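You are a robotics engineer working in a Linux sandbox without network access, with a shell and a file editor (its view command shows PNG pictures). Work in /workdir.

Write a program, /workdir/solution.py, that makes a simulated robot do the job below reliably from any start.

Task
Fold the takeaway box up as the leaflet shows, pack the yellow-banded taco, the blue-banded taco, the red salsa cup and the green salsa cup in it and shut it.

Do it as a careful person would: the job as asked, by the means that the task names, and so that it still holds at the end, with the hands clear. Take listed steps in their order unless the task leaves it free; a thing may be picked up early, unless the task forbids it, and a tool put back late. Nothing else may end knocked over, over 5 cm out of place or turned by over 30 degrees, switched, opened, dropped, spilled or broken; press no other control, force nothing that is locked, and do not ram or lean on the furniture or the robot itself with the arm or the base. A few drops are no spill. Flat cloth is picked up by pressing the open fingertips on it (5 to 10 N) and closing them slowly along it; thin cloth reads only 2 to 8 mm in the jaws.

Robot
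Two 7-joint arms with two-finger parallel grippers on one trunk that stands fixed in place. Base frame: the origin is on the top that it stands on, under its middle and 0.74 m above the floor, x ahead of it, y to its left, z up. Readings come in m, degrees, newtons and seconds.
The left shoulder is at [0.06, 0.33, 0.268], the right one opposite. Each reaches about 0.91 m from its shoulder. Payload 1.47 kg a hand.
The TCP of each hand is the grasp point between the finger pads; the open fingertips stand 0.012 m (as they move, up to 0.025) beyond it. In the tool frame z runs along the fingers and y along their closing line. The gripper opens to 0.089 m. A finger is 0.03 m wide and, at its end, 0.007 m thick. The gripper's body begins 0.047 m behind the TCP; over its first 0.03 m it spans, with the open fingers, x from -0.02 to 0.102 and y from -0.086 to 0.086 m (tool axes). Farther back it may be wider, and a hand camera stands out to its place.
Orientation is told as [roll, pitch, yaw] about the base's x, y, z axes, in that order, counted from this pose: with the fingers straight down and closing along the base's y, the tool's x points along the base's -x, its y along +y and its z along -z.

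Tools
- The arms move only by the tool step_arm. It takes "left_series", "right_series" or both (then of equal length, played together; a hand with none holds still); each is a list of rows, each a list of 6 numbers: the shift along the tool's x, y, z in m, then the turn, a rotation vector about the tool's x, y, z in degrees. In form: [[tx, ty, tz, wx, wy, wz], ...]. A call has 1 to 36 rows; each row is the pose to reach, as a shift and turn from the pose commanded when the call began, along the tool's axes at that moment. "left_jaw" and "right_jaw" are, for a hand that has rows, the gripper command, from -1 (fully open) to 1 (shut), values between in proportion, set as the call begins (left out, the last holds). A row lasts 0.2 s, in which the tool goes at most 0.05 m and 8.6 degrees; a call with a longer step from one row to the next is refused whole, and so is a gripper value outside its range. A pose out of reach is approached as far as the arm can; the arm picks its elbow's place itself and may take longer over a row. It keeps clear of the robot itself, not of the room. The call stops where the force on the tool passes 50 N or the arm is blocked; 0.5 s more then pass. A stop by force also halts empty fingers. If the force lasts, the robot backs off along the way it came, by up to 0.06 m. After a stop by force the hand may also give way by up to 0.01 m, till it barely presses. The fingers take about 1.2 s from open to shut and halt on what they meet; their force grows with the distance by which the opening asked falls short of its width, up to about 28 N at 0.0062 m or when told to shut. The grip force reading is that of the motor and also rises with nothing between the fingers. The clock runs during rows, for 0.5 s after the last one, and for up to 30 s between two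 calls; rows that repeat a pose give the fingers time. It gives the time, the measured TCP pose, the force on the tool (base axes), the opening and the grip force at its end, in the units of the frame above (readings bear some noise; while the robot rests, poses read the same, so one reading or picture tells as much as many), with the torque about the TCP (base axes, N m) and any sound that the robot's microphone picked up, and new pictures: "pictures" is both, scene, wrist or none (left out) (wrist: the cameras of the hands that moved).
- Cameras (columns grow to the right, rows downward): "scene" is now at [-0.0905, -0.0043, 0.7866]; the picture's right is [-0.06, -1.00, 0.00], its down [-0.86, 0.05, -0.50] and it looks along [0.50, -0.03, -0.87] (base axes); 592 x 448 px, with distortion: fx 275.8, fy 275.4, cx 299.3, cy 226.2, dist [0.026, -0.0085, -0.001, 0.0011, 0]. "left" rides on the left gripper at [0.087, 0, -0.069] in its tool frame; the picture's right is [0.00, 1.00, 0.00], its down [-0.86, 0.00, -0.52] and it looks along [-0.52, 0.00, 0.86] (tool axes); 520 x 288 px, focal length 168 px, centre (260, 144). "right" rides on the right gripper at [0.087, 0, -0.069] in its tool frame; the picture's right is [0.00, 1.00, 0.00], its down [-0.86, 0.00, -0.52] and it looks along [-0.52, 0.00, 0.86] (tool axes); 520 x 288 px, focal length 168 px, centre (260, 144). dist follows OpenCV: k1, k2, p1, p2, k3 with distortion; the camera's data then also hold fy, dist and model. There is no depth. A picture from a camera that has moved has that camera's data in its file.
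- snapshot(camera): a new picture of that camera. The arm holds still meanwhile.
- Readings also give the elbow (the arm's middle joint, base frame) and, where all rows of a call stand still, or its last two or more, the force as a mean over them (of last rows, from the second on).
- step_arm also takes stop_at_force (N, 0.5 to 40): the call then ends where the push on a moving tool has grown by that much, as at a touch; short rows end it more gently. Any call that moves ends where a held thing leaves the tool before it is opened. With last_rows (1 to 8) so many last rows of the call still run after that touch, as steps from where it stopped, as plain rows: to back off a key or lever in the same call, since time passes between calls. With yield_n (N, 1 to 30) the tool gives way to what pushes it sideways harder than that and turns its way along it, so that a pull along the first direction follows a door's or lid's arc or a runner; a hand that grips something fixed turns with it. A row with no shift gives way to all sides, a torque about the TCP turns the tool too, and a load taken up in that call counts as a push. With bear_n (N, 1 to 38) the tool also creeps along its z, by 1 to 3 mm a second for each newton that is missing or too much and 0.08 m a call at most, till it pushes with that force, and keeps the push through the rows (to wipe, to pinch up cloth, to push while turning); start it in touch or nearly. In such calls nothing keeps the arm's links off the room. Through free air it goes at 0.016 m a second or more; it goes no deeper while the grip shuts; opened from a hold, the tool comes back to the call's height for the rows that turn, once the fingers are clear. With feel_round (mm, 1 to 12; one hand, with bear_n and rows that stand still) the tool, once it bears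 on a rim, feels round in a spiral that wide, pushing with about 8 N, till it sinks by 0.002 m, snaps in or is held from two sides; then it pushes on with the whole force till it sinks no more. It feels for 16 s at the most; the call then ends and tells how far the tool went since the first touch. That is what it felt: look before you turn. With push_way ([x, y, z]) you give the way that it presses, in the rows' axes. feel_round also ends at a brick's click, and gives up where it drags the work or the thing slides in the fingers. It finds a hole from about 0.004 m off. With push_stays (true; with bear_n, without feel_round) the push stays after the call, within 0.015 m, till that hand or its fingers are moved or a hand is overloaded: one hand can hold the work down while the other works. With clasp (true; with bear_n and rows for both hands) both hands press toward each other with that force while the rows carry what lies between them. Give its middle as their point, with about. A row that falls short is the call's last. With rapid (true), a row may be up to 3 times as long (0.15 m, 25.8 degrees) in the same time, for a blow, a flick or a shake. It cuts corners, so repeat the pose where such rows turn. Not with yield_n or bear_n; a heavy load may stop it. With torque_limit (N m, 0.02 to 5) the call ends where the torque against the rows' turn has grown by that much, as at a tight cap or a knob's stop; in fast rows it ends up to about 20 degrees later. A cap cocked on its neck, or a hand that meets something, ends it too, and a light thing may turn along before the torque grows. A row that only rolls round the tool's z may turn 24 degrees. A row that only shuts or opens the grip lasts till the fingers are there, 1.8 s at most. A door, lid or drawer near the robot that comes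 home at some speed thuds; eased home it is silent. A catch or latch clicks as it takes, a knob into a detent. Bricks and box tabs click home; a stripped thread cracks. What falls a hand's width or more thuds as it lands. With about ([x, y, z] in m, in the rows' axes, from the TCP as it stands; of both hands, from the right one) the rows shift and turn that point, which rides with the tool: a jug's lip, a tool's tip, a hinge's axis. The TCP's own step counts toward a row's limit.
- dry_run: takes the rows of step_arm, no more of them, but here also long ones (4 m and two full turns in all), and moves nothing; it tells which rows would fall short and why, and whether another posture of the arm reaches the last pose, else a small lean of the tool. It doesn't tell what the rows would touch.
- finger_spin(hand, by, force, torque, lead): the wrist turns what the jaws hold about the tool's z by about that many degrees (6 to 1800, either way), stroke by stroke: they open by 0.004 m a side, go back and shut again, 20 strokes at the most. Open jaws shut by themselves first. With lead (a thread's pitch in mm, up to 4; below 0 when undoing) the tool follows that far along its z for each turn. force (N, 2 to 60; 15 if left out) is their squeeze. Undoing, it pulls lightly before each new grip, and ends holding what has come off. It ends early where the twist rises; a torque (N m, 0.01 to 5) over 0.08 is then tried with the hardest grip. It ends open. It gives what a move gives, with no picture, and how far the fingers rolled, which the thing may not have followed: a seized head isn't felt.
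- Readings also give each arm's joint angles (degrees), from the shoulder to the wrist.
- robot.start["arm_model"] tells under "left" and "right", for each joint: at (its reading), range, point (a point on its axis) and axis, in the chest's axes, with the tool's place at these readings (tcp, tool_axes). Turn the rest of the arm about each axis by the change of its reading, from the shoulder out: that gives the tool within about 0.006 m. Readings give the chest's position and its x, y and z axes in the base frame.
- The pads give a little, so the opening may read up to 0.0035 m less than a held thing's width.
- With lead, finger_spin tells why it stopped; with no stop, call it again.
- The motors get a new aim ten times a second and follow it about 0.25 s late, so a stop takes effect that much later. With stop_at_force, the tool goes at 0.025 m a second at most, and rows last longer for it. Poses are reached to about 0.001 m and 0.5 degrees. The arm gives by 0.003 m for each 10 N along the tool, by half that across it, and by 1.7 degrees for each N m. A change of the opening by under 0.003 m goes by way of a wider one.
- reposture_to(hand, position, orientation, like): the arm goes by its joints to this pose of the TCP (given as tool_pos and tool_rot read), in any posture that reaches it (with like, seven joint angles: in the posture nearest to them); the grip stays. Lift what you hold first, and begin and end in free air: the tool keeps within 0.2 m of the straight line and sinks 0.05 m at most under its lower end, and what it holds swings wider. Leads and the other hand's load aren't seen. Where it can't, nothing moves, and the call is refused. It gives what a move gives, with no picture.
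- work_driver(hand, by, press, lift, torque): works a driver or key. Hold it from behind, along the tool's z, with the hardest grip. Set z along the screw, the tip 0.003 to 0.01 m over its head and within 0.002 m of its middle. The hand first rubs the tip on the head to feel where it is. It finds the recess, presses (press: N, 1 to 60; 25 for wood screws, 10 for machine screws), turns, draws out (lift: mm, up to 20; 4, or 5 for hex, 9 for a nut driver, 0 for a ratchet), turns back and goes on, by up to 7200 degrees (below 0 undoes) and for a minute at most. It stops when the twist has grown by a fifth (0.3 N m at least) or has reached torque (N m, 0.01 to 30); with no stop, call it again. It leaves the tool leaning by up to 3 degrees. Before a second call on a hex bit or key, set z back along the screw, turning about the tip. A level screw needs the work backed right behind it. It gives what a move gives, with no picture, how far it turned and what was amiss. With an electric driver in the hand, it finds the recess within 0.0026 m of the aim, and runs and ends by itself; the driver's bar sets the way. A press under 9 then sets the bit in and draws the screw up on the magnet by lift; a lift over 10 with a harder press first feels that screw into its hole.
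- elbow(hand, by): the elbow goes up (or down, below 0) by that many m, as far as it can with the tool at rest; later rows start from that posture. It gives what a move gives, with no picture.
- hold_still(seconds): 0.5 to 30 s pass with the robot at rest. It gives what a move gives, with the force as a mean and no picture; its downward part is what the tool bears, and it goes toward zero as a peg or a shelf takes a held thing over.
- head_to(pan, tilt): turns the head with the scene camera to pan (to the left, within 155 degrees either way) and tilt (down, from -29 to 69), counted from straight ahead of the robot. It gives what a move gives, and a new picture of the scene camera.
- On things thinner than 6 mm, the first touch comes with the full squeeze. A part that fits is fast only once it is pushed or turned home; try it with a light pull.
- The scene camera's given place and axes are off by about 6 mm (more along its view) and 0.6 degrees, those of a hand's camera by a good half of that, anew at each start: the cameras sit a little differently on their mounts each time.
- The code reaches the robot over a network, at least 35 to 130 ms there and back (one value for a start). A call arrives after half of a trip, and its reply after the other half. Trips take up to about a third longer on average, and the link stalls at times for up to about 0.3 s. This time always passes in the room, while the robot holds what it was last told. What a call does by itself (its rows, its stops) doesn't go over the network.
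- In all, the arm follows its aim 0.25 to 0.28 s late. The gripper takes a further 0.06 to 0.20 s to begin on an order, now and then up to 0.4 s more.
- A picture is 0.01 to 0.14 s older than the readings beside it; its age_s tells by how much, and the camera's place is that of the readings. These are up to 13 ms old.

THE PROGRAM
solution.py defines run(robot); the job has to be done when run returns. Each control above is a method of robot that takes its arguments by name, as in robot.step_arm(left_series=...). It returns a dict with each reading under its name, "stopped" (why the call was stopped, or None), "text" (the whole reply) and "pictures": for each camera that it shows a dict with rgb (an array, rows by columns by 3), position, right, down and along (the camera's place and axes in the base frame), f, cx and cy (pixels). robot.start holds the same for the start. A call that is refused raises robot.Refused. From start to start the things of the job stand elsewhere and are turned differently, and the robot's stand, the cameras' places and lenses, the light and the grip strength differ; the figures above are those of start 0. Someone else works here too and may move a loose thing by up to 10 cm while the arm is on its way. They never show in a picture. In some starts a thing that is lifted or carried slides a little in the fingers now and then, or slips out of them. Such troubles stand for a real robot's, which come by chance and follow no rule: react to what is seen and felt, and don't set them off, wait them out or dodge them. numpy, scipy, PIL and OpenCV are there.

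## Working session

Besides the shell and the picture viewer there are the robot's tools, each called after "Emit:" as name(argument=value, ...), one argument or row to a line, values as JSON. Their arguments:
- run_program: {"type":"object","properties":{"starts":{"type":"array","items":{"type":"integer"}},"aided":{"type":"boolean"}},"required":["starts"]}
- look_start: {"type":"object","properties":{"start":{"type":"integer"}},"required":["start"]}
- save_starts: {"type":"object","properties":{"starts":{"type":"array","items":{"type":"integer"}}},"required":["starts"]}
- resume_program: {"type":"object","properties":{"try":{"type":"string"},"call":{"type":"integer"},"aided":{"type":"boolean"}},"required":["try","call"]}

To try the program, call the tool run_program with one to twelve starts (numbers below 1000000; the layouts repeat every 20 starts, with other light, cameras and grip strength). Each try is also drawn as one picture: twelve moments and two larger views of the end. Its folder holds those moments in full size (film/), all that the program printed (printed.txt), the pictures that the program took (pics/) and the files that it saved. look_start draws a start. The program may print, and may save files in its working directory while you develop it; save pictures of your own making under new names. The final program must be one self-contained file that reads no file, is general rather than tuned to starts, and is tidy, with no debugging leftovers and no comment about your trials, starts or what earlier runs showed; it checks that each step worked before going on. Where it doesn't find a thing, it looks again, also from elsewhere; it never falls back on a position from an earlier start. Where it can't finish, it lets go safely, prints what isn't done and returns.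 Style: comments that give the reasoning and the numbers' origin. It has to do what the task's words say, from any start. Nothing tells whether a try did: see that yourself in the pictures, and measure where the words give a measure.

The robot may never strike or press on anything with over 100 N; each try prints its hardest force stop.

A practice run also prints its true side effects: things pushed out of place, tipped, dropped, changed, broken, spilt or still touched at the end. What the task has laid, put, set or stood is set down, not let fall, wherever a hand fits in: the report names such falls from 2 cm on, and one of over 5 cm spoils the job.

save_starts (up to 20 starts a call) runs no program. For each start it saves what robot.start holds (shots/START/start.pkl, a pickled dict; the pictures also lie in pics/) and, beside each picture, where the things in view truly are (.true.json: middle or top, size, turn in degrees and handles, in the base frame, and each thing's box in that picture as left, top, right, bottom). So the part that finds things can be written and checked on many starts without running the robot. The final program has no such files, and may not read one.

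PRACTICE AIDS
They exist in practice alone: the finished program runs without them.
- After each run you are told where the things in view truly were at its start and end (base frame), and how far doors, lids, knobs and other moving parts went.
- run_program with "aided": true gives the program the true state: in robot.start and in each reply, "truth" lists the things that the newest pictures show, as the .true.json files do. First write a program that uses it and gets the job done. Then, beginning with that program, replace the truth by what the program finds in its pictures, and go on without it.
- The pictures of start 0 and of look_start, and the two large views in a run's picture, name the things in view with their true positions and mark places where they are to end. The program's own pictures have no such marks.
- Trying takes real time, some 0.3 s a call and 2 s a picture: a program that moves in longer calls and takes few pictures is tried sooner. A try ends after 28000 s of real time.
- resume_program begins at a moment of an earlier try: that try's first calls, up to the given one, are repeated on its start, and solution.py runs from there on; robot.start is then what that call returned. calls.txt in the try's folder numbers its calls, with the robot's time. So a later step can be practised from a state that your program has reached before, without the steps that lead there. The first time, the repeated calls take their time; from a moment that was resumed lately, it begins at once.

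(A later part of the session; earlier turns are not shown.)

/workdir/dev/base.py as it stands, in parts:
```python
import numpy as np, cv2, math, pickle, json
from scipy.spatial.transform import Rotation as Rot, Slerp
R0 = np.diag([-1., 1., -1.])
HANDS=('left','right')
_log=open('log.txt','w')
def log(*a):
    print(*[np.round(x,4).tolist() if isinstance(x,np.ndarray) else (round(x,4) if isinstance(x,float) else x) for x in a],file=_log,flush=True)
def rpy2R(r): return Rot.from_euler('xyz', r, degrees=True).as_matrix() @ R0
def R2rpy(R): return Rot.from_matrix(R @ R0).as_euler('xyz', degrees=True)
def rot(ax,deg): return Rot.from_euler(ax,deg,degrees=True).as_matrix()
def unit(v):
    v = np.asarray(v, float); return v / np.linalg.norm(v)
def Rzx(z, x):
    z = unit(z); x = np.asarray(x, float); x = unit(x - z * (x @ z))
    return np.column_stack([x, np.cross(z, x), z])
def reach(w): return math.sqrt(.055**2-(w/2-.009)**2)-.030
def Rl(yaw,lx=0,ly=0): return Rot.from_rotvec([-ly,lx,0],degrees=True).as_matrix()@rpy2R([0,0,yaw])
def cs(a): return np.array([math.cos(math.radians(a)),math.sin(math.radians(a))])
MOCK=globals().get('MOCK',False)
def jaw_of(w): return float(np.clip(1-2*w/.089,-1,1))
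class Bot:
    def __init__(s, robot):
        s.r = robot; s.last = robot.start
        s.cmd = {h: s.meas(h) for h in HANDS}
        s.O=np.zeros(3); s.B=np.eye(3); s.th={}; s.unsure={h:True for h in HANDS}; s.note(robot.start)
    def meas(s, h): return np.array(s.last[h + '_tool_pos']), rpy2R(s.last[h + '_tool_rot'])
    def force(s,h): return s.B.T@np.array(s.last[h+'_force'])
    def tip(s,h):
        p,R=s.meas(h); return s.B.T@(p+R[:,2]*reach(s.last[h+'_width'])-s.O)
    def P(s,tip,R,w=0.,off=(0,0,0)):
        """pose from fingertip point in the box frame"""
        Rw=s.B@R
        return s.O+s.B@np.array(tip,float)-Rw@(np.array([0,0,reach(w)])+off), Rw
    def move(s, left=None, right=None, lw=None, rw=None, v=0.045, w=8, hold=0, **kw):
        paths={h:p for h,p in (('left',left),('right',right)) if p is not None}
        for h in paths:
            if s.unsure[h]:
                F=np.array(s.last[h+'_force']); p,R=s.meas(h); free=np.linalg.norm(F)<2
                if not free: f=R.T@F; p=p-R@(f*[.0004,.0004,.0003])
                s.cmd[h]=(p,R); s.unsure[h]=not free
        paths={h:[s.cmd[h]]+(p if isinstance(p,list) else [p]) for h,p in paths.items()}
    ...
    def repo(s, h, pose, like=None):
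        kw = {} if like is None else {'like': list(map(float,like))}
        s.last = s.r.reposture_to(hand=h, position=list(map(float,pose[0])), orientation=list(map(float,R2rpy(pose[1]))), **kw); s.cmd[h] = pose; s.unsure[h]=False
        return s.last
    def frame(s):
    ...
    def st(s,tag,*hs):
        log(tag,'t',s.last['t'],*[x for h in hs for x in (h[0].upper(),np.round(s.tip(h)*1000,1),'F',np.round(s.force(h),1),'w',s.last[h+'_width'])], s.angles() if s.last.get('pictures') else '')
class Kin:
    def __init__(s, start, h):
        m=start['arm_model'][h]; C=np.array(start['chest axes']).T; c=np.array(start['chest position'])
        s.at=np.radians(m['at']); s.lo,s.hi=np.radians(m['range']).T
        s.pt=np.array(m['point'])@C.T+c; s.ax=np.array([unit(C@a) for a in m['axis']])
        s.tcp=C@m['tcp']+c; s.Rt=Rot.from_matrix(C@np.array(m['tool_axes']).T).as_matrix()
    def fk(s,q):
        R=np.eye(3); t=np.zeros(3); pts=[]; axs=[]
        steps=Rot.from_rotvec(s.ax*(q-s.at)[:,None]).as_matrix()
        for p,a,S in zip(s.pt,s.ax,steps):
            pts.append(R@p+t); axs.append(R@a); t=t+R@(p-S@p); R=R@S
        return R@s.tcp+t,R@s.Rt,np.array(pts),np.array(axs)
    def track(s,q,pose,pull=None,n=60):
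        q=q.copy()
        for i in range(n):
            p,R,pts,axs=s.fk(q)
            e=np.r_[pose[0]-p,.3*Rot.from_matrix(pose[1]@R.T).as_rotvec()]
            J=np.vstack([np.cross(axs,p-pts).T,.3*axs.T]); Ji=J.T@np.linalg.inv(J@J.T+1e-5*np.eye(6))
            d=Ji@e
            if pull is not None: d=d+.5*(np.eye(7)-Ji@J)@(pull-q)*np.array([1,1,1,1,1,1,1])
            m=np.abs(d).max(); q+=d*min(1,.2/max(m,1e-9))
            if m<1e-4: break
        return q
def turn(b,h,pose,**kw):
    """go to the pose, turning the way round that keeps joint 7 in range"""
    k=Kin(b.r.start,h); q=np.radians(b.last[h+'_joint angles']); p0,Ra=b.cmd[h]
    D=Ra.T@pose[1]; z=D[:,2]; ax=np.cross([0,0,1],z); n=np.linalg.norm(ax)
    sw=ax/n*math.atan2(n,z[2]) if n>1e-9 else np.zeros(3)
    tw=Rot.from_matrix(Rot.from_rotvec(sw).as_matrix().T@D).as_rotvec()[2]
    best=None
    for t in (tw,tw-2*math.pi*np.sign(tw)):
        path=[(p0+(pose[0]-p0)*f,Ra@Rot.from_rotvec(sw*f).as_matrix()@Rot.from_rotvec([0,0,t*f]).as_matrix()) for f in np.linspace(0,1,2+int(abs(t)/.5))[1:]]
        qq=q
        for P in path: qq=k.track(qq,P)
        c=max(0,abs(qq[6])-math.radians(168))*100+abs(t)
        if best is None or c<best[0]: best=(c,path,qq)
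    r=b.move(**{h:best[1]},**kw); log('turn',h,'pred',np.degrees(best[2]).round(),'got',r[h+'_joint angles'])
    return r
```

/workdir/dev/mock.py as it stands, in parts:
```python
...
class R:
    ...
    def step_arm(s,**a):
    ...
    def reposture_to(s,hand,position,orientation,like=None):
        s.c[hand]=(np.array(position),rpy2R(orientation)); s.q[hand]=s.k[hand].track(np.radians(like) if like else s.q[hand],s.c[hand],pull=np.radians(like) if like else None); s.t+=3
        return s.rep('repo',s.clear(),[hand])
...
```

Emit:
run_program(
  starts=[9],
  aided=true,
)

```text
start 9: the program ran to its end; ended at 16 s after 7 calls; force stops 2, the hardest at 50 N; side effects: none; picture: runs/015_start9/film.png
truly, at the start (base frame, m): takeaway box middle [0.252, 0.03, 0.002], turned 53.0 degrees; yellow-banded taco middle [0.269, -0.341, 0.014], turned 116.0 degrees; takeaway box inside top [0.248, 0.032, 0.003], turned 53.0 degrees; blue-banded taco middle [0.076, -0.187, 0.014], turned 151.0 degrees; red salsa cup middle [0.239, 0.415, 0.015], turned 137.0 degrees; green salsa cup middle [0.327, 0.348, 0.015], turned 154.0 degrees; takeaway box front wall middle [0.326, -0.026, 0.002], turned to 0.0 degrees (shut 90.0, open 0.0); takeaway box right front ear middle [0.399, 0.074, 0.002], turned to -0.0 degrees (shut 90.0, open 0.0); takeaway box right inner wall middle [0.367, 0.183, 0.002], turned to 0.0 degrees (shut 90.0, open 0.0); takeaway box left front ear middle [0.251, -0.124, 0.002], turned to -0.0 degrees (shut 90.0, open 0.0); takeaway box right wall top middle [0.348, 0.158, 0.002], turned to 0.0 degrees (shut 90.0, open 0.0); takeaway box right outer wall middle [0.328, 0.132, 0.002], turned to 0.0 degrees (shut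 90.0, open 0.0); takeaway box right back ear middle [0.252, 0.184, 0.002], turned to 0.0 degrees (shut 90.0, open 0.0); takeaway box right lid wing middle [0.168, 0.228, 0.002], turned to 0.0 degrees (shut 90.0, open 0.0); takeaway box left outer wall middle [0.175, -0.072, 0.002], turned to 0.0 degrees (shut 90.0, open 0.0); takeaway box left wall top middle [0.156, -0.098, 0.002], turned to 0.0 degrees (shut 90.0, open 0.0)
truly, at the end (base frame, m): takeaway box middle [0.281, 0.016, 0.002], turned 58.0 degrees; yellow-banded taco middle [0.269, -0.341, 0.014], turned 116.0 degrees; takeaway box inside top [0.278, 0.018, 0.003], turned 58.0 degrees; blue-banded taco middle [0.076, -0.187, 0.014], turned 151.0 degrees; red salsa cup middle [0.239, 0.415, 0.015], turned 137.0 degrees; green salsa cup middle [0.327, 0.348, 0.015], turned 154.0 degrees; takeaway box front wall middle [0.36, -0.033, 0.002], turned to 0.2 degrees (shut 90.0, open 0.0); takeaway box right front ear middle [0.425, 0.073, 0.002], turned to 0.0 degrees (shut 90.0, open 0.0); takeaway box right outer wall middle [0.349, 0.125, 0.002], turned to 0.1 degrees (shut 90.0, open 0.0); takeaway box right wall top middle [0.366, 0.152, 0.002], turned to 0.0 degrees (shut 90.0, open 0.0); takeaway box left front ear middle [0.294, -0.137, 0.002], turned to 0.0 degrees (shut 90.0, open 0.0); takeaway box right inner wall middle [0.383, 0.179, 0.002], turned to 0.0 degrees (shut 90.0, open 0.0); takeaway box back wall middle [0.202, 0.065, 0.002], turned to 0.1 degrees (shut 90.0, open 0.0); takeaway box left outer wall middle [0.214, -0.092, 0.002], turned to 0.4 degrees (shut 90.0, open 0.0); takeaway box right back ear middle [0.269, 0.169, 0.002], turned to 0.0 degrees (shut 90.0, open 0.0); takeaway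 box left wall top middle [0.197, -0.12, 0.002], turned to -0.0 degrees (shut 90.0, open 0.0)
truly, parts that move: takeaway box front wall turns from 90 (shut) to 0 (open) degrees: 0 at the start, 0 to 0.2 on the way, 0.2 at the end; takeaway box right front ear turns from 90 (shut) to 0 (open) degrees: -0 at the start, -0 to -0 on the way, 0 at the end; takeaway box right inner wall turns from 90 (shut) to 0 (open) degrees: 0 at the start, 0 to 0 on the way, 0 at the end; takeaway box left front ear turns from 90 (shut) to 0 (open) degrees: -0 at the start, -0 to -0 on the way, 0 at the end; takeaway box right wall top turns from 90 (shut) to 0 (open) degrees: 0 at the start, 0 to 0 on the way, 0 at the end; takeaway box right outer wall turns from 90 (shut) to 0 (open) degrees: 0 at the start, 0 to 0.1 on the way, 0.1 at the end; takeaway box right back ear turns from 90 (shut) to 0 (open) degrees: 0 at the start, 0 to 0 on the way, 0 at the end; takeaway box right lid wing turns from 90 (shut) to 0 (open) degrees: 0 at the start, 0 to 0 on the way, 0 at the end
```

```bash
cd /workdir; cat $(ls -d runs/* | tail -1)/log.txt
```

```text
frame [0.252, 0.03, 0.0] -37.0
above t 9.6 L [1.7, -0.0, 4.4] F [-0.0, 0.4, 0.8] w 0.07 
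press t 11.2 L [1.7, -0.5, 2.9] F [-3.7, -0.1, 12.2] w 0.0709 
   !! ['stopped in row 2 (left hand): the force on the tool passed its limit at 50 N (the readings are from after the stop); the commanded pose is now the measured one']
half t 12.1 L [-117.3, 27.6, 2.9] F [-0.7, 1.2, 3.5] w 0.0692  box=[([0.252, 0.029, 0.002], 53.0, 0)]
   !! ['stopped in row 8 (left hand): the force on the tool passed its limit at 50 N (the readings are from after the stop); the commanded pose is now the measured one']
slid t 14.3 L [-66.6, 15.0, 3.1] F [-1.2, 0.8, 3.3] w 0.0683  box=[([0.281, 0.016, 0.002], 58.0, 0)]
up t 16.1 L [0.5, 0.7, 151.9] F [-0.9, -0.2, -0.1] w 0.0704  box=[([0.281, 0.016, 0.002], 58.0, 0)]
```

```bash
cd /workdir; cat runs/015_start9/calls.txt | cut -c1-150; cat > dev/e1.py <<'E'
def run(robot):
    b=Bot(robot); b.O=np.array([.252,.03,0]); b.B=rot('z',-37)
    w=.07; H=lambda z,x=0,y=0: b.P([x,y,z],Rl(180),w)
    b.st('start','left')
    b.move(left=H(.0015),v=.003,hold=4); b.st('press','left')
    for x in (.002,.004,.006,.010,.016):
        b.move(left=H(.0015,x),v=.002,hold=3,pictures='wrist'); b.st(f'x {x}','left'); log(b.last['left_ft_torque'])
    for n in (3,6,10):
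        for k in range(2):
            p,R=b.cmd['left']
            b.move(left=(p+b.B@[.015,0,0],R),v=.003,bear_n=n,pictures='wrist'); b.st(f'bear {n}','left')
E
cat dev/base.py dev/e1.py > solution.py
```

```text
1 3.9 s reposture_to
2 7.8 s reposture_to
3 9.6 s step_arm
4 11.2 s step_arm
5 12.1 s step_arm
6 14.3 s step_arm
7 16.1 s step_arm
```

Emit:
resume_program(
  try="015_start9",
  call=3,
  aided=true,
)

```text
start 9: the program ran to its end; ended at 29 s after 12 calls; force stops 0; side effects: order box is still touched; picture: runs/016_start9/film.png
truly, at the start (base frame, m): takeaway box middle [0.252, 0.03, 0.002], turned 53.0 degrees; yellow-banded taco middle [0.269, -0.341, 0.014], turned 116.0 degrees; takeaway box inside top [0.248, 0.032, 0.003], turned 53.0 degrees; blue-banded taco middle [0.076, -0.187, 0.014], turned 151.0 degrees; red salsa cup middle [0.239, 0.415, 0.015], turned 137.0 degrees; green salsa cup middle [0.327, 0.348, 0.015], turned 154.0 degrees; takeaway box front wall middle [0.326, -0.026, 0.002], turned to 0.0 degrees (shut 90.0, open 0.0); takeaway box right front ear middle [0.399, 0.074, 0.002], turned to -0.0 degrees (shut 90.0, open 0.0); takeaway box right inner wall middle [0.367, 0.183, 0.002], turned to 0.0 degrees (shut 90.0, open 0.0); takeaway box left front ear middle [0.251, -0.124, 0.002], turned to -0.0 degrees (shut 90.0, open 0.0); takeaway box right wall top middle [0.348, 0.158, 0.002], turned to 0.0 degrees (shut 90.0, open 0.0); takeaway box right outer wall middle [0.328, 0.132, 0.002], turned to 0.0 degrees (shut 90.0, open 0.0); takeaway box right back ear middle [0.252, 0.184, 0.002], turned to 0.0 degrees (shut 90.0, open 0.0); takeaway box right lid wing middle [0.168,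 0.228, 0.002], turned to 0.0 degrees (shut 90.0, open 0.0); takeaway box left outer wall middle [0.175, -0.072, 0.002], turned to 0.0 degrees (shut 90.0, open 0.0); takeaway box left wall top middle [0.156, -0.098, 0.002], turned to 0.0 degrees (shut 90.0, open 0.0)
truly, at the end (base frame, m): takeaway box middle [0.301, -0.009, 0.002], turned 53.0 degrees; yellow-banded taco middle [0.269, -0.341, 0.014], turned 116.0 degrees; takeaway box inside top [0.298, -0.007, 0.003], turned 53.0 degrees; blue-banded taco middle [0.076, -0.187, 0.014], turned 151.0 degrees; green salsa cup middle [0.327, 0.348, 0.015], turned 154.0 degrees; takeaway box front wall middle [0.376, -0.065, 0.002], turned to 0.1 degrees (shut 90.0, open 0.0); takeaway box back wall middle [0.227, 0.046, 0.002], turned to 0.0 degrees (shut 90.0, open 0.0); takeaway box right outer wall middle [0.378, 0.093, 0.002], turned to 0.0 degrees (shut 90.0, open 0.0); takeaway box right front ear middle [0.449, 0.035, 0.002], turned to 0.0 degrees (shut 90.0, open 0.0); takeaway box left outer wall middle [0.225, -0.112, 0.002], turned to 0.0 degrees (shut 90.0, open 0.0); takeaway box left front ear middle [0.301, -0.163, 0.002], turned to 0.0 degrees (shut 90.0, open 0.0); takeaway box right wall top middle [0.397, 0.119, 0.002], turned to -0.0 degrees (shut 90.0, open 0.0); takeaway box left wall top middle [0.206, -0.138, 0.002], turned to -0.0 degrees (shut 90.0, open 0.0); takeaway box right back ear middle [0.302, 0.144, 0.002], turned to 0.0 degrees (shut 90.0, open 0.0); takeaway box left back ear middle [0.154, -0.054, 0.002], turned to 0.0 degrees (shut 90.0, open 0.0); takeaway box right inner wall middle [0.416, 0.144, 0.002], turned to -0.0 degrees (shut 90.0, open 0.0)
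truly, parts that move: takeaway box front wall turns from 90 (shut) to 0 (open) degrees: 0 at the start, 0 to 0.1 on the way, 0.1 at the end; takeaway box right front ear turns from 90 (shut) to 0 (open) degrees: -0 at the start, -0 to -0 on the way, 0 at the end; takeaway box right inner wall turns from 90 (shut) to 0 (open) degrees: 0 at the start, 0 to 0 on the way, -0 at the end; takeaway box left front ear turns from 90 (shut) to 0 (open) degrees: -0 at the start, -0 to -0 on the way, 0 at the end; takeaway box right wall top turns from 90 (shut) to 0 (open) degrees: 0 at the start, 0 to 0 on the way, -0 at the end; takeaway box right outer wall turns from 90 (shut) to 0 (open) degrees: 0 at the start, 0 to 0.1 on the way, 0 at the end; takeaway box right back ear turns from 90 (shut) to 0 (open) degrees: 0 at the start, 0 to 0 on the way, 0 at the end; takeaway box right lid wing turns from 90 (shut) to 0 (open) degrees: 0 at the start, 0 to 0 on the way, 0 at the end
```

```bash
cd /workdir; cat $(ls -d runs/* | tail -1)/log.txt
```

```text
start t 9.6 L [1.5, 0.1, 3.7] F [-0.4, 0.6, 1.0] w 0.0699 
press t 11.2 L [1.0, -0.1, 3.2] F [-0.5, -0.0, 4.7] w 0.0705 
x 0.002 t 12.5 L [1.0, -0.2, 3.1] F [-3.5, 0.9, 7.6] w 0.0708  box=[([0.252, 0.03, 0.002], 53.0, 0)]
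[0.05, 0.04, 0.03]
x 0.004 t 13.9 L [3.1, 0.1, 3.1] F [-2.3, 0.3, 5.1] w 0.0702  box=[([0.253, 0.029, 0.002], 53.0, 0)]
[0.07, 0.0, -0.02]
x 0.006 t 15.3 L [4.5, -0.1, 3.1] F [-1.0, 0.8, 5.0] w 0.0702  box=[([0.253, 0.029, 0.002], 53.0, 0)]
[0.06, 0.0, 0.03]
x 0.01 t 16.9 L [7.7, -0.3, 3.3] F [-2.2, 0.4, 5.5] w 0.0702  box=[([0.255, 0.027, 0.002], 53.0, 0)]
[0.03, 0.02, 0.02]
x 0.016 t 18.7 L [14.1, -0.5, 3.0] F [-2.5, -0.1, 4.6] w 0.0702  box=[([0.258, 0.025, 0.002], 53.0, 0)]
[0.04, 0.02, 0.04]
bear 3 t 20.3 L [29.3, -0.7, 3.3] F [-0.2, 0.3, 1.7] w 0.0701  box=[([0.263, 0.021, 0.002], 53.0, 0)]
bear 3 t 21.9 L [44.5, -0.3, 3.2] F [-1.5, -0.1, 3.4] w 0.0707  box=[([0.269, 0.017, 0.002], 53.0, 0)]
bear 6 t 23.5 L [58.1, -0.5, 3.4] F [-1.1, -0.1, 4.0] w 0.0707  box=[([0.275, 0.012, 0.002], 53.0, 0)]
bear 6 t 25.1 L [73.4, -0.4, 3.1] F [-1.1, -0.3, 3.6] w 0.0702  box=[([0.283, 0.006, 0.002], 53.0, 0)]
bear 10 t 26.7 L [87.9, -0.5, 2.5] F [-2.8, 0.3, 6.4] w 0.0706  box=[([0.292, -0.002, 0.002], 53.0, 0)]
bear 10 t 28.8 L [102.4, -1.0, 1.9] F [-2.9, 0.1, 7.5] w 0.0714  box=[([0.301, -0.009, 0.002], 53.0, 0)]
```

```bash
cd /workdir; cat > dev/steps.py <<'E'
LIKE={'left':[-35,-5,0,105,0,70,-110],'right':[35,-5,0,105,0,70,20]}
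LEAD=np.array([-.015,0,0])
def side(h): return 1 if h=='left' else -1
def other(h): return 'right' if h=='left' else 'left'
def W(h,w): return {h[0]+'w':w}
def hold_down(b,h,x,y,yaw,w,N=25,z=.003,ly=0):
    H=lambda zz:b.P([x,y,zz],Rl(yaw,0,ly),w)
    b.move(**{h:H(z+.004)},**W(h,w),hold=1)
    b.move(**{h:H(z-N*.0003)},v=.005,hold=1); b.st('hold',h)
def front_wall(b):
    Y=-.03
    b.move(left=b.P([-.03,Y,.06],Rl(0),.06),right=b.P([.145,Y,.05],Rl(180)),lw=.06,rw=0)
    hold_down(b,'left',-.03,Y,0,.06)
    Q=lambda x,z,lx=0:b.P([x,Y,z],Rl(180,lx),0,LEAD)
    def edge(a,pre,below):
        c,s=cs(a); return (.064+.0573*c+.0015*s-pre,.0015+.0573*s-.0015*c-below)
    b.move(right=Q(.128,.006),hold=1); b.move(right=Q(.128,.0005),v=.003,hold=1); b.st('down','right')
    b.move(right=Q(.1213-.009,.0005),v=.004,hold=1); b.st('push','left','right')
    b.move(right=[Q(*edge(a,.009,-.0005)) for a in range(4,25,4)],hold=1,pictures='wrist'); b.st('stroke1','left','right')
    b.move(right=[Q(.13,.024),Q(.13,.006)],v=.01,hold=1,pictures='wrist'); b.st('rel','right')
    b.move(right=Q(.128,.0005),v=.003,hold=1)
    b.move(right=Q(.1213-.006,.0005),v=.004,hold=1); b.st('push','left','right')
    b.move(right=[Q(*edge(a,.006,.003)) for a in range(8,41,4)],hold=1,pictures='wrist'); b.st('stroke2','left','right')
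    b.move(right=[Q(*edge(a,np.interp(a,[40,80],[.006,.003]),np.interp(a,[40,80],[.003,.010]))) for a in range(48,89,8)],hold=1,pictures='wrist'); b.st('stroke2','left','right')
    def face(a,r=.047):
        c,s=cs(a); return (.064+r*c+.0015*s,.0015+r*s-.0015*c,np.interp(a,[90,130],[0,20]))
    b.move(right=[Q(*face(a)) for a in range(96,161,8)],hold=2,pictures='wrist'); b.st('over','left','right')
    b.move(right=[Q(*face(a)) for a in range(150,69,-20)]+[Q(.09,.08)],hold=2,pictures='wrist'); b.st('rel','left','right')
def carry(b,xc,yc):
    b.move(left=[b.P([-.03,-.03,.08],Rl(0),.06),b.P([-.0,.16,.15],Rl(0),.06)])
    G=lambda z,w:b.P([.065,-.035,z],Rl(90),w)
    b.move(right=G(.08,.04),rw=.04); b.move(right=G(.03,.0),hold=1); b.move(right=G(.03,0),rw=0,hold=5); b.st('pinch','right')
    O0=b.O.copy(); a0=math.degrees(math.atan2(b.B[1,0],b.B[0,0])); path=[]
    for f in np.linspace(0,1,11)[1:]:
        b.O=O0+(np.array([xc,yc,0])-O0)*f; b.B=rot('z',a0*(1-f)); path.append(G(.03,0))
    b.move(right=path,v=.015,hold=1); b.st('moved','right')
    b.move(right=G(.03,0),rw=.04,hold=3); b.move(right=G(.15,0),pictures='both'); b.st('up','right')
E
cat > dev/e1.py <<'E'
def run(robot):
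    b=Bot(robot); edge=.411
    b.repo('right',b.P([.42,-.15,.2],Rl(180)),like=LIKE['right'])
    b.frame()
    b.repo('left',b.P([-.03,0,.15],Rl(0),.089),like=LIKE['left'])
    front_wall(b)
    b.frame()
    carry(b,edge-.04,0)
E
cat dev/base.py dev/steps.py dev/e1.py > solution.py; python dev/mock.py 9 solution.py -v
```

```text
1 t=3 repo   ('r', [0.42, -0.15, 0.224], [30, -12, -3, 131, -1, 62, 27])
2 t=6 repo BAD {'jl': 5} ('l', [0.228, 0.048, 0.162], [30, -26, 28, 150, 15, 54, -170])
3 t=8 front_wall:144 BAD {'jl': 6} ('l', [0.21, 0.024, 0.081], [29, -11, 37, 154, 11, 35, -161]) ('r', [0.35, -0.081, 0.074], [33, 0, 7, 146, 0, 34, 78])
4 t=9 hold_down:140   ('l', [0.21, 0.024, 0.028], [24, 2, 39, 156, -3, 23, -151])
5 t=10 hold_down:141   ('l', [0.21, 0.024, 0.016], [25, 5, 37, 156, -9, 21, -147])
6 t=11 front_wall:149   ('r', [0.348, -0.08, 0.03], [33, 7, 7, 147, -2, 26, 79])
7 t=12 front_wall:149   ('r', [0.348, -0.08, 0.025], [33, 8, 7, 147, -2, 25, 80])
8 t=14 front_wall:150   ('r', [0.336, -0.071, 0.025], [35, 8, 8, 148, -3, 24, 82])
9 t=16 front_wall:151   ('r', [0.332, -0.068, 0.048], [35, 3, 9, 148, -1, 29, 82])
10 t=18 front_wall:152   ('r', [0.35, -0.081, 0.03], [33, 7, 7, 147, -2, 26, 79])
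11 t=19 front_wall:153   ('r', [0.348, -0.08, 0.025], [33, 8, 7, 147, -2, 25, 80])
12 t=21 front_wall:154   ('r', [0.338, -0.072, 0.025], [35, 8, 8, 148, -3, 24, 82])
13 t=23 front_wall:155   ('r', [0.328, -0.065, 0.058], [35, 1, 9, 148, 0, 31, 82])
14 t=25 front_wall:156 BAD {'arms': 11} ('r', [0.297, -0.042, 0.073], [38, -2, 12, 148, 1, 33, 87])
15 t=28 front_wall:159 BAD {'arms': 14} ('r', [0.268, -0.02, 0.037], [38, 7, 11, 146, 35, 34, 55])
16 t=31 front_wall:160 BAD {'arms': 17} ('r', [0.318, -0.057, 0.104], [37, -6, 9, 146, 2, 40, 82])
17 t=33 carry:162 BAD {'jl': -18} ('l', [0.348, 0.158, 0.171], [13, -23, 18, 149, 8, 54, -193])
18 t=36 carry:164 BAD {'jl': -18} ('r', [0.283, -0.037, 0.104], [34, -8, 19, 148, 4, 40, 177])
19 t=37 carry:164 BAD {'jl': -18} ('r', [0.283, -0.037, 0.054], [33, 1, 20, 150, 0, 30, 180])
20 t=39 carry:164 BAD {'jl': -18} ('r', [0.283, -0.037, 0.054], [33, 1, 20, 150, 0, 30, 180])
21 t=43 carry:168 BAD {'jl': -18} ('r', [0.436, -0.035, 0.054], [23, 18, 15, 126, -8, 36, 134])
22 t=44 carry:169 BAD {'jl': -18} ('r', [0.436, -0.035, 0.054], [23, 18, 15, 126, -8, 36, 134])
23 t=45 carry:169 BAD {'jl': -18} ('r', [0.436, -0.035, 0.174], [21, 5, 18, 120, -2, 55, 130])
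calls 23 time 45
```

```bash
cd /workdir; python - <<'E'
s=open('dev/base.py').read()
kin=s[s.index('class Kin:'):s.index('def turn(')]
new='''import numpy as np, cv2, math, pickle, json
from scipy.spatial.transform import Rotation as Rot
R0 = np.diag([-1., 1., -1.])
HANDS=('left','right'); SIDE={'left':1,'right':-1}; OTHER={'left':'right','right':'left'}
MOCK=globals().get('MOCK',False)
_log=open('log.txt','w')
def log(*a):
    print(*[np.round(x,4).tolist() if isinstance(x,np.ndarray) else (round(x,4) if isinstance(x,float) else x) for x in a],file=_log,flush=True)
def rpy2R(r): return Rot.from_euler('xyz', r, degrees=True).as_matrix() @ R0
def R2rpy(R): return Rot.from_matrix(R @ R0).as_euler('xyz', degrees=True)
def rot(ax,deg): return Rot.from_euler(ax,deg,degrees=True).as_matrix()
def unit(v):
    v = np.asarray(v, float); return v / np.linalg.norm(v)
def cs(a): return np.array([math.cos(math.radians(a)),math.sin(math.radians(a))])
def reach(w): return math.sqrt(.055**2-(w/2-.009)**2)-.030
def jaw_of(w): return float(np.clip(1-2*w/.089,-1,1))
def axes(p): return Rot.from_rotvec([-p[5],p[4],0],degrees=True).as_matrix()@rpy2R([0,0,p[3]])
def W(h,w): return {h[0]+'w':w}
class Bot:
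    def __init__(s, robot):
        s.r = robot; s.last = robot.start
        s.cmd = {h: s.pose(h) for h in HANDS}
        s.O=np.zeros(3); s.a=0.; s.th={}; s.unsure={h:True for h in HANDS}; s.note(robot.start)
    B=property(lambda s:rot('z',s.a))
    def meas(s, h): return np.array(s.last[h + '_tool_pos']), rpy2R(s.last[h + '_tool_rot'])
    def pose(s,h):
        p,R=s.meas(h); up=-R[:,2]; n=np.hypot(*up[:2]); lean=up[:2]/max(n,1e-9)*math.degrees(math.atan2(n,up[2]))
        F=axes([0,0,0,0,*lean]).T@R; yaw=-math.degrees(math.atan2(F[1,0],F[0,0]))
        az=math.degrees(math.atan2(p[1]-SIDE[h]*.33,p[0]-.06)); guess=az+SIDE[h]*(180+s.last[h+'_joint angles'][6])
        return np.r_[p,guess+(yaw-guess+180)%360-180,lean]
    def force(s,h): return s.B.T@np.array(s.last[h+'_force'])
    def tip(s,h):
        p,R=s.meas(h); return s.B.T@(p+R[:,2]*reach(s.last[h+'_width'])-s.O)
    def P(s,tip,yaw,lx=0,ly=0,w=0.,off=(0,0,0)):
        p=np.r_[0,0,0,yaw+s.a,s.B[:2,:2]@[lx,ly]]
        p[:3]=s.O+s.B@np.array(tip,float)-axes(p)@(np.array([0,0,reach(w)])+off); return p
    def move(s, left=None, right=None, lw=None, rw=None, v=0.045, w=8, hold=0, **kw):
        paths={h:p for h,p in (('left',left),('right',right)) if p is not None}
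        for h in paths:
            if s.unsure[h]:
                F=np.array(s.last[h+'_force']); p=s.pose(h); R=axes(p); free=np.linalg.norm(F)<2
                if not free: p[:3]-=R@(R.T@F*[.0004,.0004,.0003])
                s.cmd[h]=p; s.unsure[h]=not free
        paths={h:[s.cmd[h]]+(p if isinstance(p,list) else [p]) for h,p in paths.items()}
        m=max(len(p) for p in paths.values())
        for p in paths.values(): p+= [p[-1]]*(m-len(p))
        dense={h:[] for h in paths}
        for i in range(1,m):
            n=1
            for p in paths.values():
                d=p[i]-p[i-1]; n=max(n,math.ceil(np.linalg.norm(d[:3])/v-1e-6),math.ceil(np.linalg.norm(d[3:])/w-1e-6))
            for h,p in paths.items(): dense[h]+=[p[i-1]+(p[i]-p[i-1])*k/n for k in range(1,n+1)]
        for d in dense.values(): d+=[d[-1]]*hold
        N=len(next(iter(dense.values()))); pics=kw.pop('pictures',None)
        for i in range(0,N,36):
            a=dict(kw)
            for h,d in dense.items():
                p0=s.cmd[h]; Ra=axes(p0)
                a[h+'_series']=[list(Ra.T@(p-p0)[:3])+list(Rot.from_matrix(Ra.T@axes(p)).as_rotvec(degrees=True)) for p in d[i:i+36]]
                ww=lw if h=='left' else rw
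                if ww is not None: a[h+'_jaw']=jaw_of(ww)
            if pics and i+36>=N: a['pictures']=pics
            s.last=s.r.step_arm(**a)
            for h,d in dense.items(): s.cmd[h]=d[i:i+36][-1]
            extra=[l for l in s.last['text'].split('\\n') if l and not l.startswith(('t:','left_','right_','chest','head','left joints','right joints','stops so far'))]
            if extra: log('   !!',extra)
            cut=s.last['stopped'] or 'out of reach' in s.last['text']
            if cut or 'bear_n' in kw or 'yield_n' in kw:
                for h in dense: s.cmd[h]=s.pose(h); s.unsure[h]=True
            if cut: break
        s.note(s.last)
        return s.last
    def note(s,r):
        for t in r.get('truth') or []: s.th[t['name'].replace('takeaway box ','')]=t
    def repo(s, h, p):
        az=math.degrees(math.atan2(p[1]-SIDE[h]*.33,p[0]-.06))
        like=[-SIDE[h]*az,-10,0,130,0,60,SIDE[h]*(p[3]-az)-180]
        s.last = s.r.reposture_to(hand=h, position=list(map(float,p[:3])), orientation=list(map(float,R2rpy(axes(p)))), like=list(map(float,like))); s.cmd[h] = p; s.unsure[h]=False
        return s.last
    def frame(s):
        if MOCK and s.O.any(): return
        t=s.th['takeaway box']; s.O=np.array([t['centre'][0],t['centre'][1],0.]); a=t['yaw']-90
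        pv=[np.array(s.th[n]['pivot']) for n in ('right outer wall','left outer wall') if n in s.th]
        if len(pv)==2:
            d=pv[0]-pv[1]; e=math.degrees(math.atan2(-d[0],d[1]))
            if abs(e-a)<.7: a=e
        s.a=a; log('frame',s.O,a)
    def angles(s,r=None):
        r=r or s.last
        def ab(n):
            n=n.split()[2:]; sd={'right':'+','left':'-'}.get(n[0],'')
            return ''.join(w[0] for w in n[bool(sd):]).upper()+sd
        o=[f"{ab(t['name'])}={t['now']:.0f}" for t in sorted(r.get('truth') or [],key=lambda t:t['name']) if 'now' in t and abs(t['now'])>.5]
        bx=[(*t['centre'],t['yaw'],t['tilt']) for t in r.get('truth') or [] if t['name']=='takeaway box']
        return ' '.join(o)+f' box={bx}'.replace(' ','')
    def st(s,tag,*hs):
        log(tag,f"t{s.last['t']}",*[f"{h[0].upper()}{np.round(s.tip(h)*1000,1).tolist()} F{np.round(s.force(h),1).tolist()} w{s.last[h+'_width']*1000:.0f}".replace(', ',',') for h in hs], s.angles().replace('box',' box') if s.last.get('pictures') else '')
'''
open('dev/base.py','w').write(new+kin)
m=open('dev/mock.py').read()
m=m.replace("s.q[hand]=s.k[hand].track(np.radians(like) if like else s.q[hand],s.c[hand],pull=np.radians(like) if like else None)","s.q[hand]=s.k[hand].track(np.radians(like),s.c[hand],pull=np.radians(like))")
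open('dev/mock.py','w').write(m)
E
cat > dev/steps.py <<'E'
LEAD=np.array([-.015,0,0])
def hold_down(b,h,x,y,yaw,w,N=25,z=.003,ly=0):
    H=lambda zz:b.P([x,y,zz],yaw,0,ly,w)
    b.move(**{h:H(z+.004)},**W(h,w),hold=1)
    b.move(**{h:H(z-N*.0003)},v=.005,hold=1); b.st('hold',h)
def front_wall(b):
    Y=-.03
    b.move(left=b.P([-.03,Y,.06],0,w=.06),right=b.P([.145,Y,.05],-180),lw=.06,rw=0)
    hold_down(b,'left',-.03,Y,0,.06)
    Q=lambda x,z,lx=0:b.P([x,Y,z],-180,lx,off=LEAD)
    def edge(a,pre,below):
        c,s=cs(a); return (.064+.0573*c+.0015*s-pre,.0015+.0573*s-.0015*c-below)
    b.move(right=Q(.128,.006),hold=1); b.move(right=Q(.128,.0005),v=.003,hold=1); b.st('down','right')
    b.move(right=Q(.1213-.009,.0005),v=.004,hold=1); b.st('push','left','right')
    b.move(right=[Q(*edge(a,.009,-.0005)) for a in range(4,25,4)],hold=1,pictures='wrist'); b.st('stroke1','left','right')
    b.move(right=[Q(.13,.024),Q(.13,.006)],v=.01,hold=1,pictures='wrist'); b.st('rel','right')
    b.move(right=Q(.128,.0005),v=.003,hold=1)
    b.move(right=Q(.1213-.006,.0005),v=.004,hold=1); b.st('push','left','right')
    b.move(right=[Q(*edge(a,.006,.003)) for a in range(8,41,4)],hold=1,pictures='wrist'); b.st('stroke2','left','right')
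    b.move(right=[Q(*edge(a,np.interp(a,[40,80],[.006,.003]),np.interp(a,[40,80],[.003,.010]))) for a in range(48,89,8)],hold=1,pictures='wrist'); b.st('stroke2','left','right')
    def face(a,r=.047):
        c,s=cs(a); return (.064+r*c+.0015*s,.0015+r*s-.0015*c,np.interp(a,[90,130],[0,20]))
    b.move(right=[Q(*face(a)) for a in range(96,161,8)],hold=2,pictures='wrist'); b.st('over','left','right')
    b.move(right=[Q(*face(a)) for a in range(150,69,-20)]+[Q(.09,.08)],hold=2,pictures='wrist'); b.st('rel','left','right')
def carry(b,xc,yc):
    b.move(left=[b.P([-.03,-.03,.08],0,w=.06),np.array([.3,.25,.18,20,0,0])])
    G=lambda z:b.P([.065,-.035,z],-90)
    b.move(right=G(.08),rw=.04); b.move(right=G(.03),hold=1); b.move(right=G(.03),rw=0,hold=5); b.st('pinch','right')
    O0=b.O.copy(); a0=b.a; path=[]
    for f in np.linspace(0,1,11)[1:]:
        b.O=O0+(np.array([xc,yc,0])-O0)*f; b.a=a0*(1-f); path.append(G(.03))
    b.move(right=path,v=.015,hold=1); b.st('moved','right')
    b.move(right=G(.03),rw=.04,hold=3); b.move(right=G(.15),pictures='both'); b.st('up','right')
E
cat > dev/e1.py <<'E'
def run(robot):
    b=Bot(robot); edge=.411
    b.repo('right',b.P([.42,-.15,.2],-180))
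    b.frame()
    b.repo('left',b.P([-.03,0,.15],0))
    front_wall(b)
    b.frame()
    carry(b,edge-.04,0)
E
cat dev/base.py dev/steps.py dev/e1.py > solution.py; python dev/mock.py 9 solution.py -v | sed -n '1,3p;14,30p'; python dev/mock.py 19; python dev/mock.py 6;  python dev/mock.py 11
```

```text
1 t=3 repo   ('r', [0.42, -0.15, 0.224], [27, -12, 0, 131, 0, 62, 27])
2 t=6 repo   ('l', [0.228, 0.048, 0.174], [59, -24, 0, 150, 0, 54, -158])
3 t=8 front_wall:128   ('l', [0.21, 0.024, 0.081], [61, -9, 3, 154, 1, 35, -154]) ('r', [0.35, -0.081, 0.074], [29, 0, 11, 146, 0, 34, 77])
14 t=25 front_wall:140 BAD {'arms': 10} ('r', [0.298, -0.042, 0.073], [35, -2, 16, 148, 1, 33, 87])
15 t=28 front_wall:143 BAD {'arms': 14} ('r', [0.268, -0.02, 0.037], [34, 7, 15, 146, 34, 33, 56])
16 t=31 front_wall:144 BAD {'arms': 17} ('r', [0.318, -0.057, 0.104], [34, -6, 13, 146, 2, 40, 82])
17 t=33 carry:146   ('l', [0.3, 0.25, 0.18], [29, -44, -10, 161, -8, 63, -134])
18 t=36 carry:148   ('r', [0.283, -0.037, 0.104], [43, -8, 10, 148, 2, 40, -2])
19 t=37 carry:148   ('r', [0.283, -0.037, 0.054], [42, 1, 10, 150, 0, 30, 0])
20 t=39 carry:148   ('r', [0.283, -0.037, 0.054], [42, 1, 10, 150, 0, 30, 0])
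21 t=43 carry:152   ('r', [0.436, -0.035, 0.054], [31, 17, 7, 127, -4, 36, -49])
22 t=45 carry:153   ('r', [0.436, -0.035, 0.054], [31, 17, 7, 127, -4, 36, -49])
23 t=46 carry:153   ('r', [0.436, -0.035, 0.174], [30, 5, 8, 120, -1, 55, -51])
calls 23 time 46
3 t=8 front_wall:128 BAD {'arms': -41} ('l', [0.2, -0.1, 0.081], [72, 10, 0, 132, 0, 38, -76]) ('r', [0.347, -0.006, 0.074], [38, 8, 10, 136, -2, 36, 18])
4 t=9 hold_down:124 BAD {'arms': -31} ('l', [0.2, -0.1, 0.028], [72, 17, 0, 133, 0, 30, -76])
5 t=10 hold_down:125 BAD {'arms': -8} ('l', [0.2, -0.1, 0.016], [72, 19, 0, 133, 0, 28, -76])
6 t=11 front_wall:133 BAD {'arms': -28} ('r', [0.346, -0.007, 0.03], [39, 14, 10, 137, -5, 29, 19])
7 t=12 front_wall:133 BAD {'arms': -31} ('r', [0.346, -0.007, 0.025], [39, 15, 9, 137, -5, 28, 20])
8 t=14 front_wall:134 BAD {'arms': -39} ('r', [0.332, -0.016, 0.025], [39, 13, 10, 140, -5, 27, 20])
9 t=16 front_wall:135 BAD {'arms': -36} ('r', [0.329, -0.018, 0.048], [38, 9, 11, 141, -3, 31, 19])
10 t=18 front_wall:136 BAD {'arms': -27} ('r', [0.347, -0.006, 0.03], [38, 14, 10, 137, -5, 29, 19])
11 t=19 front_wall:137 BAD {'arms': -31} ('r', [0.346, -0.007, 0.025], [39, 15, 9, 137, -5, 28, 20])
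12 t=21 front_wall:138 BAD {'arms': -38} ('r', [0.335, -0.014, 0.025], [39, 13, 10, 140, -5, 27, 20])
13 t=23 front_wall:139 BAD {'arms': -35} ('r', [0.324, -0.021, 0.058], [38, 6, 11, 142, -2, 32, 19])
14 t=25 front_wall:140 BAD {'arms': -41} ('r', [0.292, -0.041, 0.073], [39, -2, 12, 149, 1, 33, 18])
15 t=28 front_wall:143 BAD {'arms': -37} ('r', [0.261, -0.061, 0.037], [38, 10, 11, 139, 5, 50, 14])
16 t=31 front_wall:144 BAD {'arms': -39} ('r', [0.314, -0.028, 0.104], [39, -3, 11, 143, 1, 40, 17])
17 t=33 carry:146 BAD {'hh': 1, 'arms': -46} ('l', [0.3, 0.25, 0.18], [46, -48, -26, 160, -21, 66, -123])
calls 23 time 46
1 t=3 repo BAD {'hh': 5, 'arms': -10} ('r', [0.42, -0.15, 0.224], [27, -12, 0, 131, 0, 62, 27])
3 t=8 front_wall:128 BAD {'arms': -37} ('l', [0.171, -0.108, 0.081], [76, 10, -1, 132, 0, 38, -74]) ('r', [0.323, -0.02, 0.074], [38, 4, 11, 141, -1, 35, 21])
4 t=9 hold_down:124 BAD {'arms': -29} ('l', [0.171, -0.108, 0.028], [76, 17, 0, 133, 0, 30, -74])
5 t=10 hold_down:125 BAD {'arms': -6} ('l', [0.171, -0.108, 0.016], [76, 19, 0, 133, 0, 28, -74])
6 t=11 front_wall:133 BAD {'arms': -25} ('r', [0.321, -0.021, 0.03], [39, 10, 11, 143, -4, 27, 23])
7 t=12 front_wall:133 BAD {'arms': -27} ('r', [0.321, -0.021, 0.025], [39, 11, 10, 143, -5, 26, 23])
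8 t=14 front_wall:134 BAD {'arms': -37} ('r', [0.307, -0.029, 0.025], [39, 9, 11, 146, -4, 25, 24])
9 t=16 front_wall:135 BAD {'arms': -34} ('r', [0.303, -0.032, 0.048], [39, 4, 12, 146, -2, 29, 22])
10 t=18 front_wall:136 BAD {'arms': -24} ('r', [0.323, -0.02, 0.03], [39, 11, 10, 142, -4, 27, 23])
11 t=19 front_wall:137 BAD {'arms': -27} ('r', [0.321, -0.021, 0.025], [39, 11, 10, 143, -5, 26, 23])
12 t=21 front_wall:138 BAD {'arms': -35} ('r', [0.31, -0.028, 0.025], [39, 10, 11, 145, -4, 25, 23])
13 t=23 front_wall:139 BAD {'arms': -33} ('r', [0.299, -0.034, 0.058], [39, 2, 12, 147, -1, 31, 22])
14 t=25 front_wall:140 BAD {'arms': -42} ('r', [0.266, -0.053, 0.073], [40, -7, 13, 154, 3, 33, 21])
15 t=28 front_wall:143 BAD {'arms': -38} ('r', [0.234, -0.072, 0.037], [40, 6, 12, 145, 8, 48, 15])
16 t=31 front_wall:144 BAD {'arms': -38} ('r', [0.288, -0.04, 0.104], [40, -8, 12, 148, 2, 40, 20])
17 t=33 carry:146 BAD {'hh': 2, 'arms': -43} ('l', [0.3, 0.25, 0.18], [48, -48, -28, 160, -22, 66, -122])
calls 23 time 47
1 t=3 repo BAD {'hh': 8, 'arms': 19} ('r', [0.42, -0.15, 0.224], [27, -12, 0, 131, 0, 62, 27])
3 t=8 front_wall:128 BAD {'arms': 16} ('l', [0.132, -0.124, 0.081], [80, 11, 1, 130, 0, 39, -116]) ('r', [0.299, -0.175, 0.074], [28, -19, 6, 165, 4, 34, 47])
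4 t=9 hold_down:124 BAD {'arms': 18} ('l', [0.132, -0.124, 0.028], [80, 18, 1, 131, 0, 31, -116])
6 t=11 front_wall:133 BAD {'arms': 19} ('r', [0.297, -0.174, 0.03], [27, -9, 7, 167, 3, 22, 48])
7 t=12 front_wall:133 BAD {'arms': 19} ('r', [0.297, -0.174, 0.025], [27, -7, 7, 167, 2, 20, 49])
8 t=14 front_wall:134 BAD {'arms': 9} ('r', [0.282, -0.17, 0.025], [29, -9, 8, 169, 4, 20, 50])
9 t=16 front_wall:135 BAD {'arms': 6} ('r', [0.278, -0.169, 0.048], [30, -16, 8, 169, 5, 27, 50])
10 t=18 front_wall:136 BAD {'arms': 10} ('r', [0.299, -0.175, 0.03], [27, -9, 7, 167, 3, 22, 48])
11 t=19 front_wall:137 BAD {'arms': 19} ('r', [0.297, -0.174, 0.025], [27, -7, 7, 167, 2, 20, 49])
12 t=21 front_wall:138 BAD {'arms': 11} ('r', [0.285, -0.171, 0.025], [28, -9, 8, 168, 3, 20, 50])
13 t=23 front_wall:139 BAD {'arms': 5} ('r', [0.273, -0.167, 0.058], [30, -19, 8, 169, 6, 30, 51])
14 t=25 front_wall:140 BAD {'arms': -21} ('r', [0.236, -0.156, 0.073], [36, -29, 12, 172, 9, 36, 55])
15 t=28 front_wall:143 BAD {'arms': -16} ('r', [0.201, -0.145, 0.037], [42, -13, -1, 167, 27, 39, 35])
16 t=31 front_wall:144 BAD {'arms': -13} ('r', [0.261, -0.163, 0.104], [33, -32, 8, 168, 6, 44, 52])
17 t=34 carry:146 BAD {'arms': -5} ('l', [0.3, 0.25, 0.18], [44, -47, -24, 160, -19, 65, -124])
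19 t=38 carry:148 BAD {'jl': 6} ('r', [0.221, -0.156, 0.054], [54, -26, -9, 175, -8, 31, -21])
20 t=40 carry:148 BAD {'jl': 6} ('r', [0.221, -0.156, 0.054], [54, -26, -9, 175, -8, 31, -21])
calls 23 time 47
```

```bash
cd /workdir; cat > dev/steps.py <<'E'
LEAD=np.array([-.015,0,0])
def hold_down(b,h,x,y,yaw,w,N=25,z=.003,lx=0,ly=0):
    H=lambda zz:b.P([x,y,zz],yaw,lx,ly,w,off=(.015*np.sign(-lx),0,0))
    b.move(**{h:H(z+.004)},**W(h,w),hold=1)
    b.move(**{h:H(z-N*.0003)},v=.005,hold=1); b.st('hold',h)
def pick_worker(b):
    def room(h):
        s=SIDE[h]; w=b.P([.08,.03*s,0],0)[:2]; k=b.P([-.03,.03*s,0],0)[:2]
        def d(p,a,c): t=np.clip((p-a)@(c-a)/((c-a)@(c-a)),0,1); return np.linalg.norm(p-a-t*(c-a))
        return min(d(k,np.array([.06,.33*s]),w),d(w,np.array([.06,-.33*s]),k))
    log('room',room('left'),room('right'))
    return max(HANDS,key=room)
def front_wall(b,h):
    s=SIDE[h]; k=OTHER[h]; Y=.03*s; go=lambda p,**kw:b.move(**{h:p},**kw)
    b.move(**{k:b.P([-.03,Y,.06],0,w=.06),h:b.P([.145,Y,.05],180*s)},**W(k,.06),**W(h,0))
    hold_down(b,k,-.03,Y,0,.06)
    Q=lambda x,z,lx=0:b.P([x,Y,z],180*s,lx,off=LEAD)
    def edge(a,pre,below):
        c,s=cs(a); return (.064+.0573*c+.0015*s-pre,.0015+.0573*s-.0015*c-below)
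    go(Q(.128,.006),hold=1); go(Q(.128,.0005),v=.003,hold=1); b.st('down',h)
    go(Q(.1213-.009,.0005),v=.004,hold=1); b.st('push',k,h)
    go([Q(*edge(a,.009,-.0005)) for a in range(4,25,4)],hold=1,pictures='wrist'); b.st('stroke1',k,h)
    go([Q(.13,.024),Q(.13,.006)],v=.01,hold=1,pictures='wrist'); b.st('rel',h)
    go(Q(.128,.0005),v=.003,hold=1)
    go(Q(.1213-.006,.0005),v=.004,hold=1); b.st('push',k,h)
    go([Q(*edge(a,.006,.003)) for a in range(8,41,4)],hold=1,pictures='wrist'); b.st('stroke2',k,h)
    go([Q(*edge(a,np.interp(a,[40,80],[.006,.003]),np.interp(a,[40,80],[.003,.010]))) for a in range(48,89,8)],hold=1,pictures='wrist'); b.st('stroke2',k,h)
    def face(a,r=.047):
        c,s=cs(a); return (.064+r*c+.0015*s,.0015+r*s-.0015*c,np.interp(a,[90,130],[0,20]))
    go([Q(*face(a)) for a in range(96,161,8)],hold=2,pictures='wrist'); b.st('over',k,h)
    go([Q(*face(a)) for a in range(150,69,-20)]+[Q(.11,.08)],hold=2,pictures='wrist'); b.st('rel',k,h)
def park(h): return np.array([.33,.25*SIDE[h],.18,90*SIDE[h],0,0])
def carry(b,h,xc,yc):
    s=SIDE[h]; k=OTHER[h]; go=lambda p,**kw:b.move(**{h:p},**kw)
    b.move(**{k:[b.P([-.03,.03*s,.1],0,w=.06),park(k)]})
    G=lambda z:b.P([.065,.035*s,z],90*s)
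    go(G(.08),**W(h,.04)); go(G(.03),hold=1); go(G(.03),**W(h,0),hold=5); b.st('pinch',h)
    O0=b.O.copy(); a0=b.a; path=[]
    for f in np.linspace(0,1,11)[1:]:
        b.O=O0+(np.array([xc,yc,0])-O0)*f; b.a=a0*(1-f); path.append(G(.03))
    go(path,v=.015,hold=1); b.st('moved',h)
    go(G(.03),**W(h,.04),hold=3); go(G(.15),pictures='both'); b.st('up',h)
E
cat > dev/e1.py <<'E'
def run(robot):
    b=Bot(robot); edge=.411
    b.frame(); h=pick_worker(b); k=OTHER[h]
    b.repo(h,np.array([.42,.22*SIDE[h],.2,180*SIDE[h],0,0]))
    b.repo(k,b.P([-.03,0,.15],0))
    front_wall(b,h)
    b.frame()
    carry(b,h,edge-.04,0)
E
cat dev/base.py dev/steps.py dev/e1.py > solution.py; for i in 19 6 11 15 2 3 18; do echo == $i; python dev/mock.py $i | cut -d'(' -f1 | grep -o "{.*}" | sort | uniq | tr '\n' ' ' | cut -c1-400; done
```

```text
== 19
{'arms': 13} {'arms': 14} {'arms': 19} 
== 6
{'arms': 13} {'arms': 15} {'arms': 19} 
== 11
{'arms': -16} {'arms': -19} {'arms': -24} {'arms': 0} {'arms': 11} {'arms': 14} {'arms': 16} {'arms': 17} {'arms': 1} {'arms': 2} {'arms': 6} {'arms': 7} {'arms': 8} {'jl': 6} 
== 15
{'arms': -18} {'arms': -1} {'arms': -21} {'arms': -26} {'arms': 10} {'arms': 12} {'arms': 13} {'arms': 16} {'arms': 3} {'arms': 4} {'arms': 9} 
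== 2
{'arms': -11} {'arms': -1} {'arms': -24} {'arms': -28} {'arms': -2} {'arms': -32} {'arms': -3} {'arms': -7} {'arms': -8} {'arms': 13} {'arms': 3} {'arms': 5} {'arms': 6} 
== 3
{'arms': -2} {'arms': -5} {'arms': -9} {'arms': 20} {'hh': 2, 'arms': 14} 
== 18
{'arms': -11} {'arms': -4} {'arms': -7} {'arms': 17} {'arms': 20} {'hh': 1, 'arms': 15} {'hh': 13} 
```

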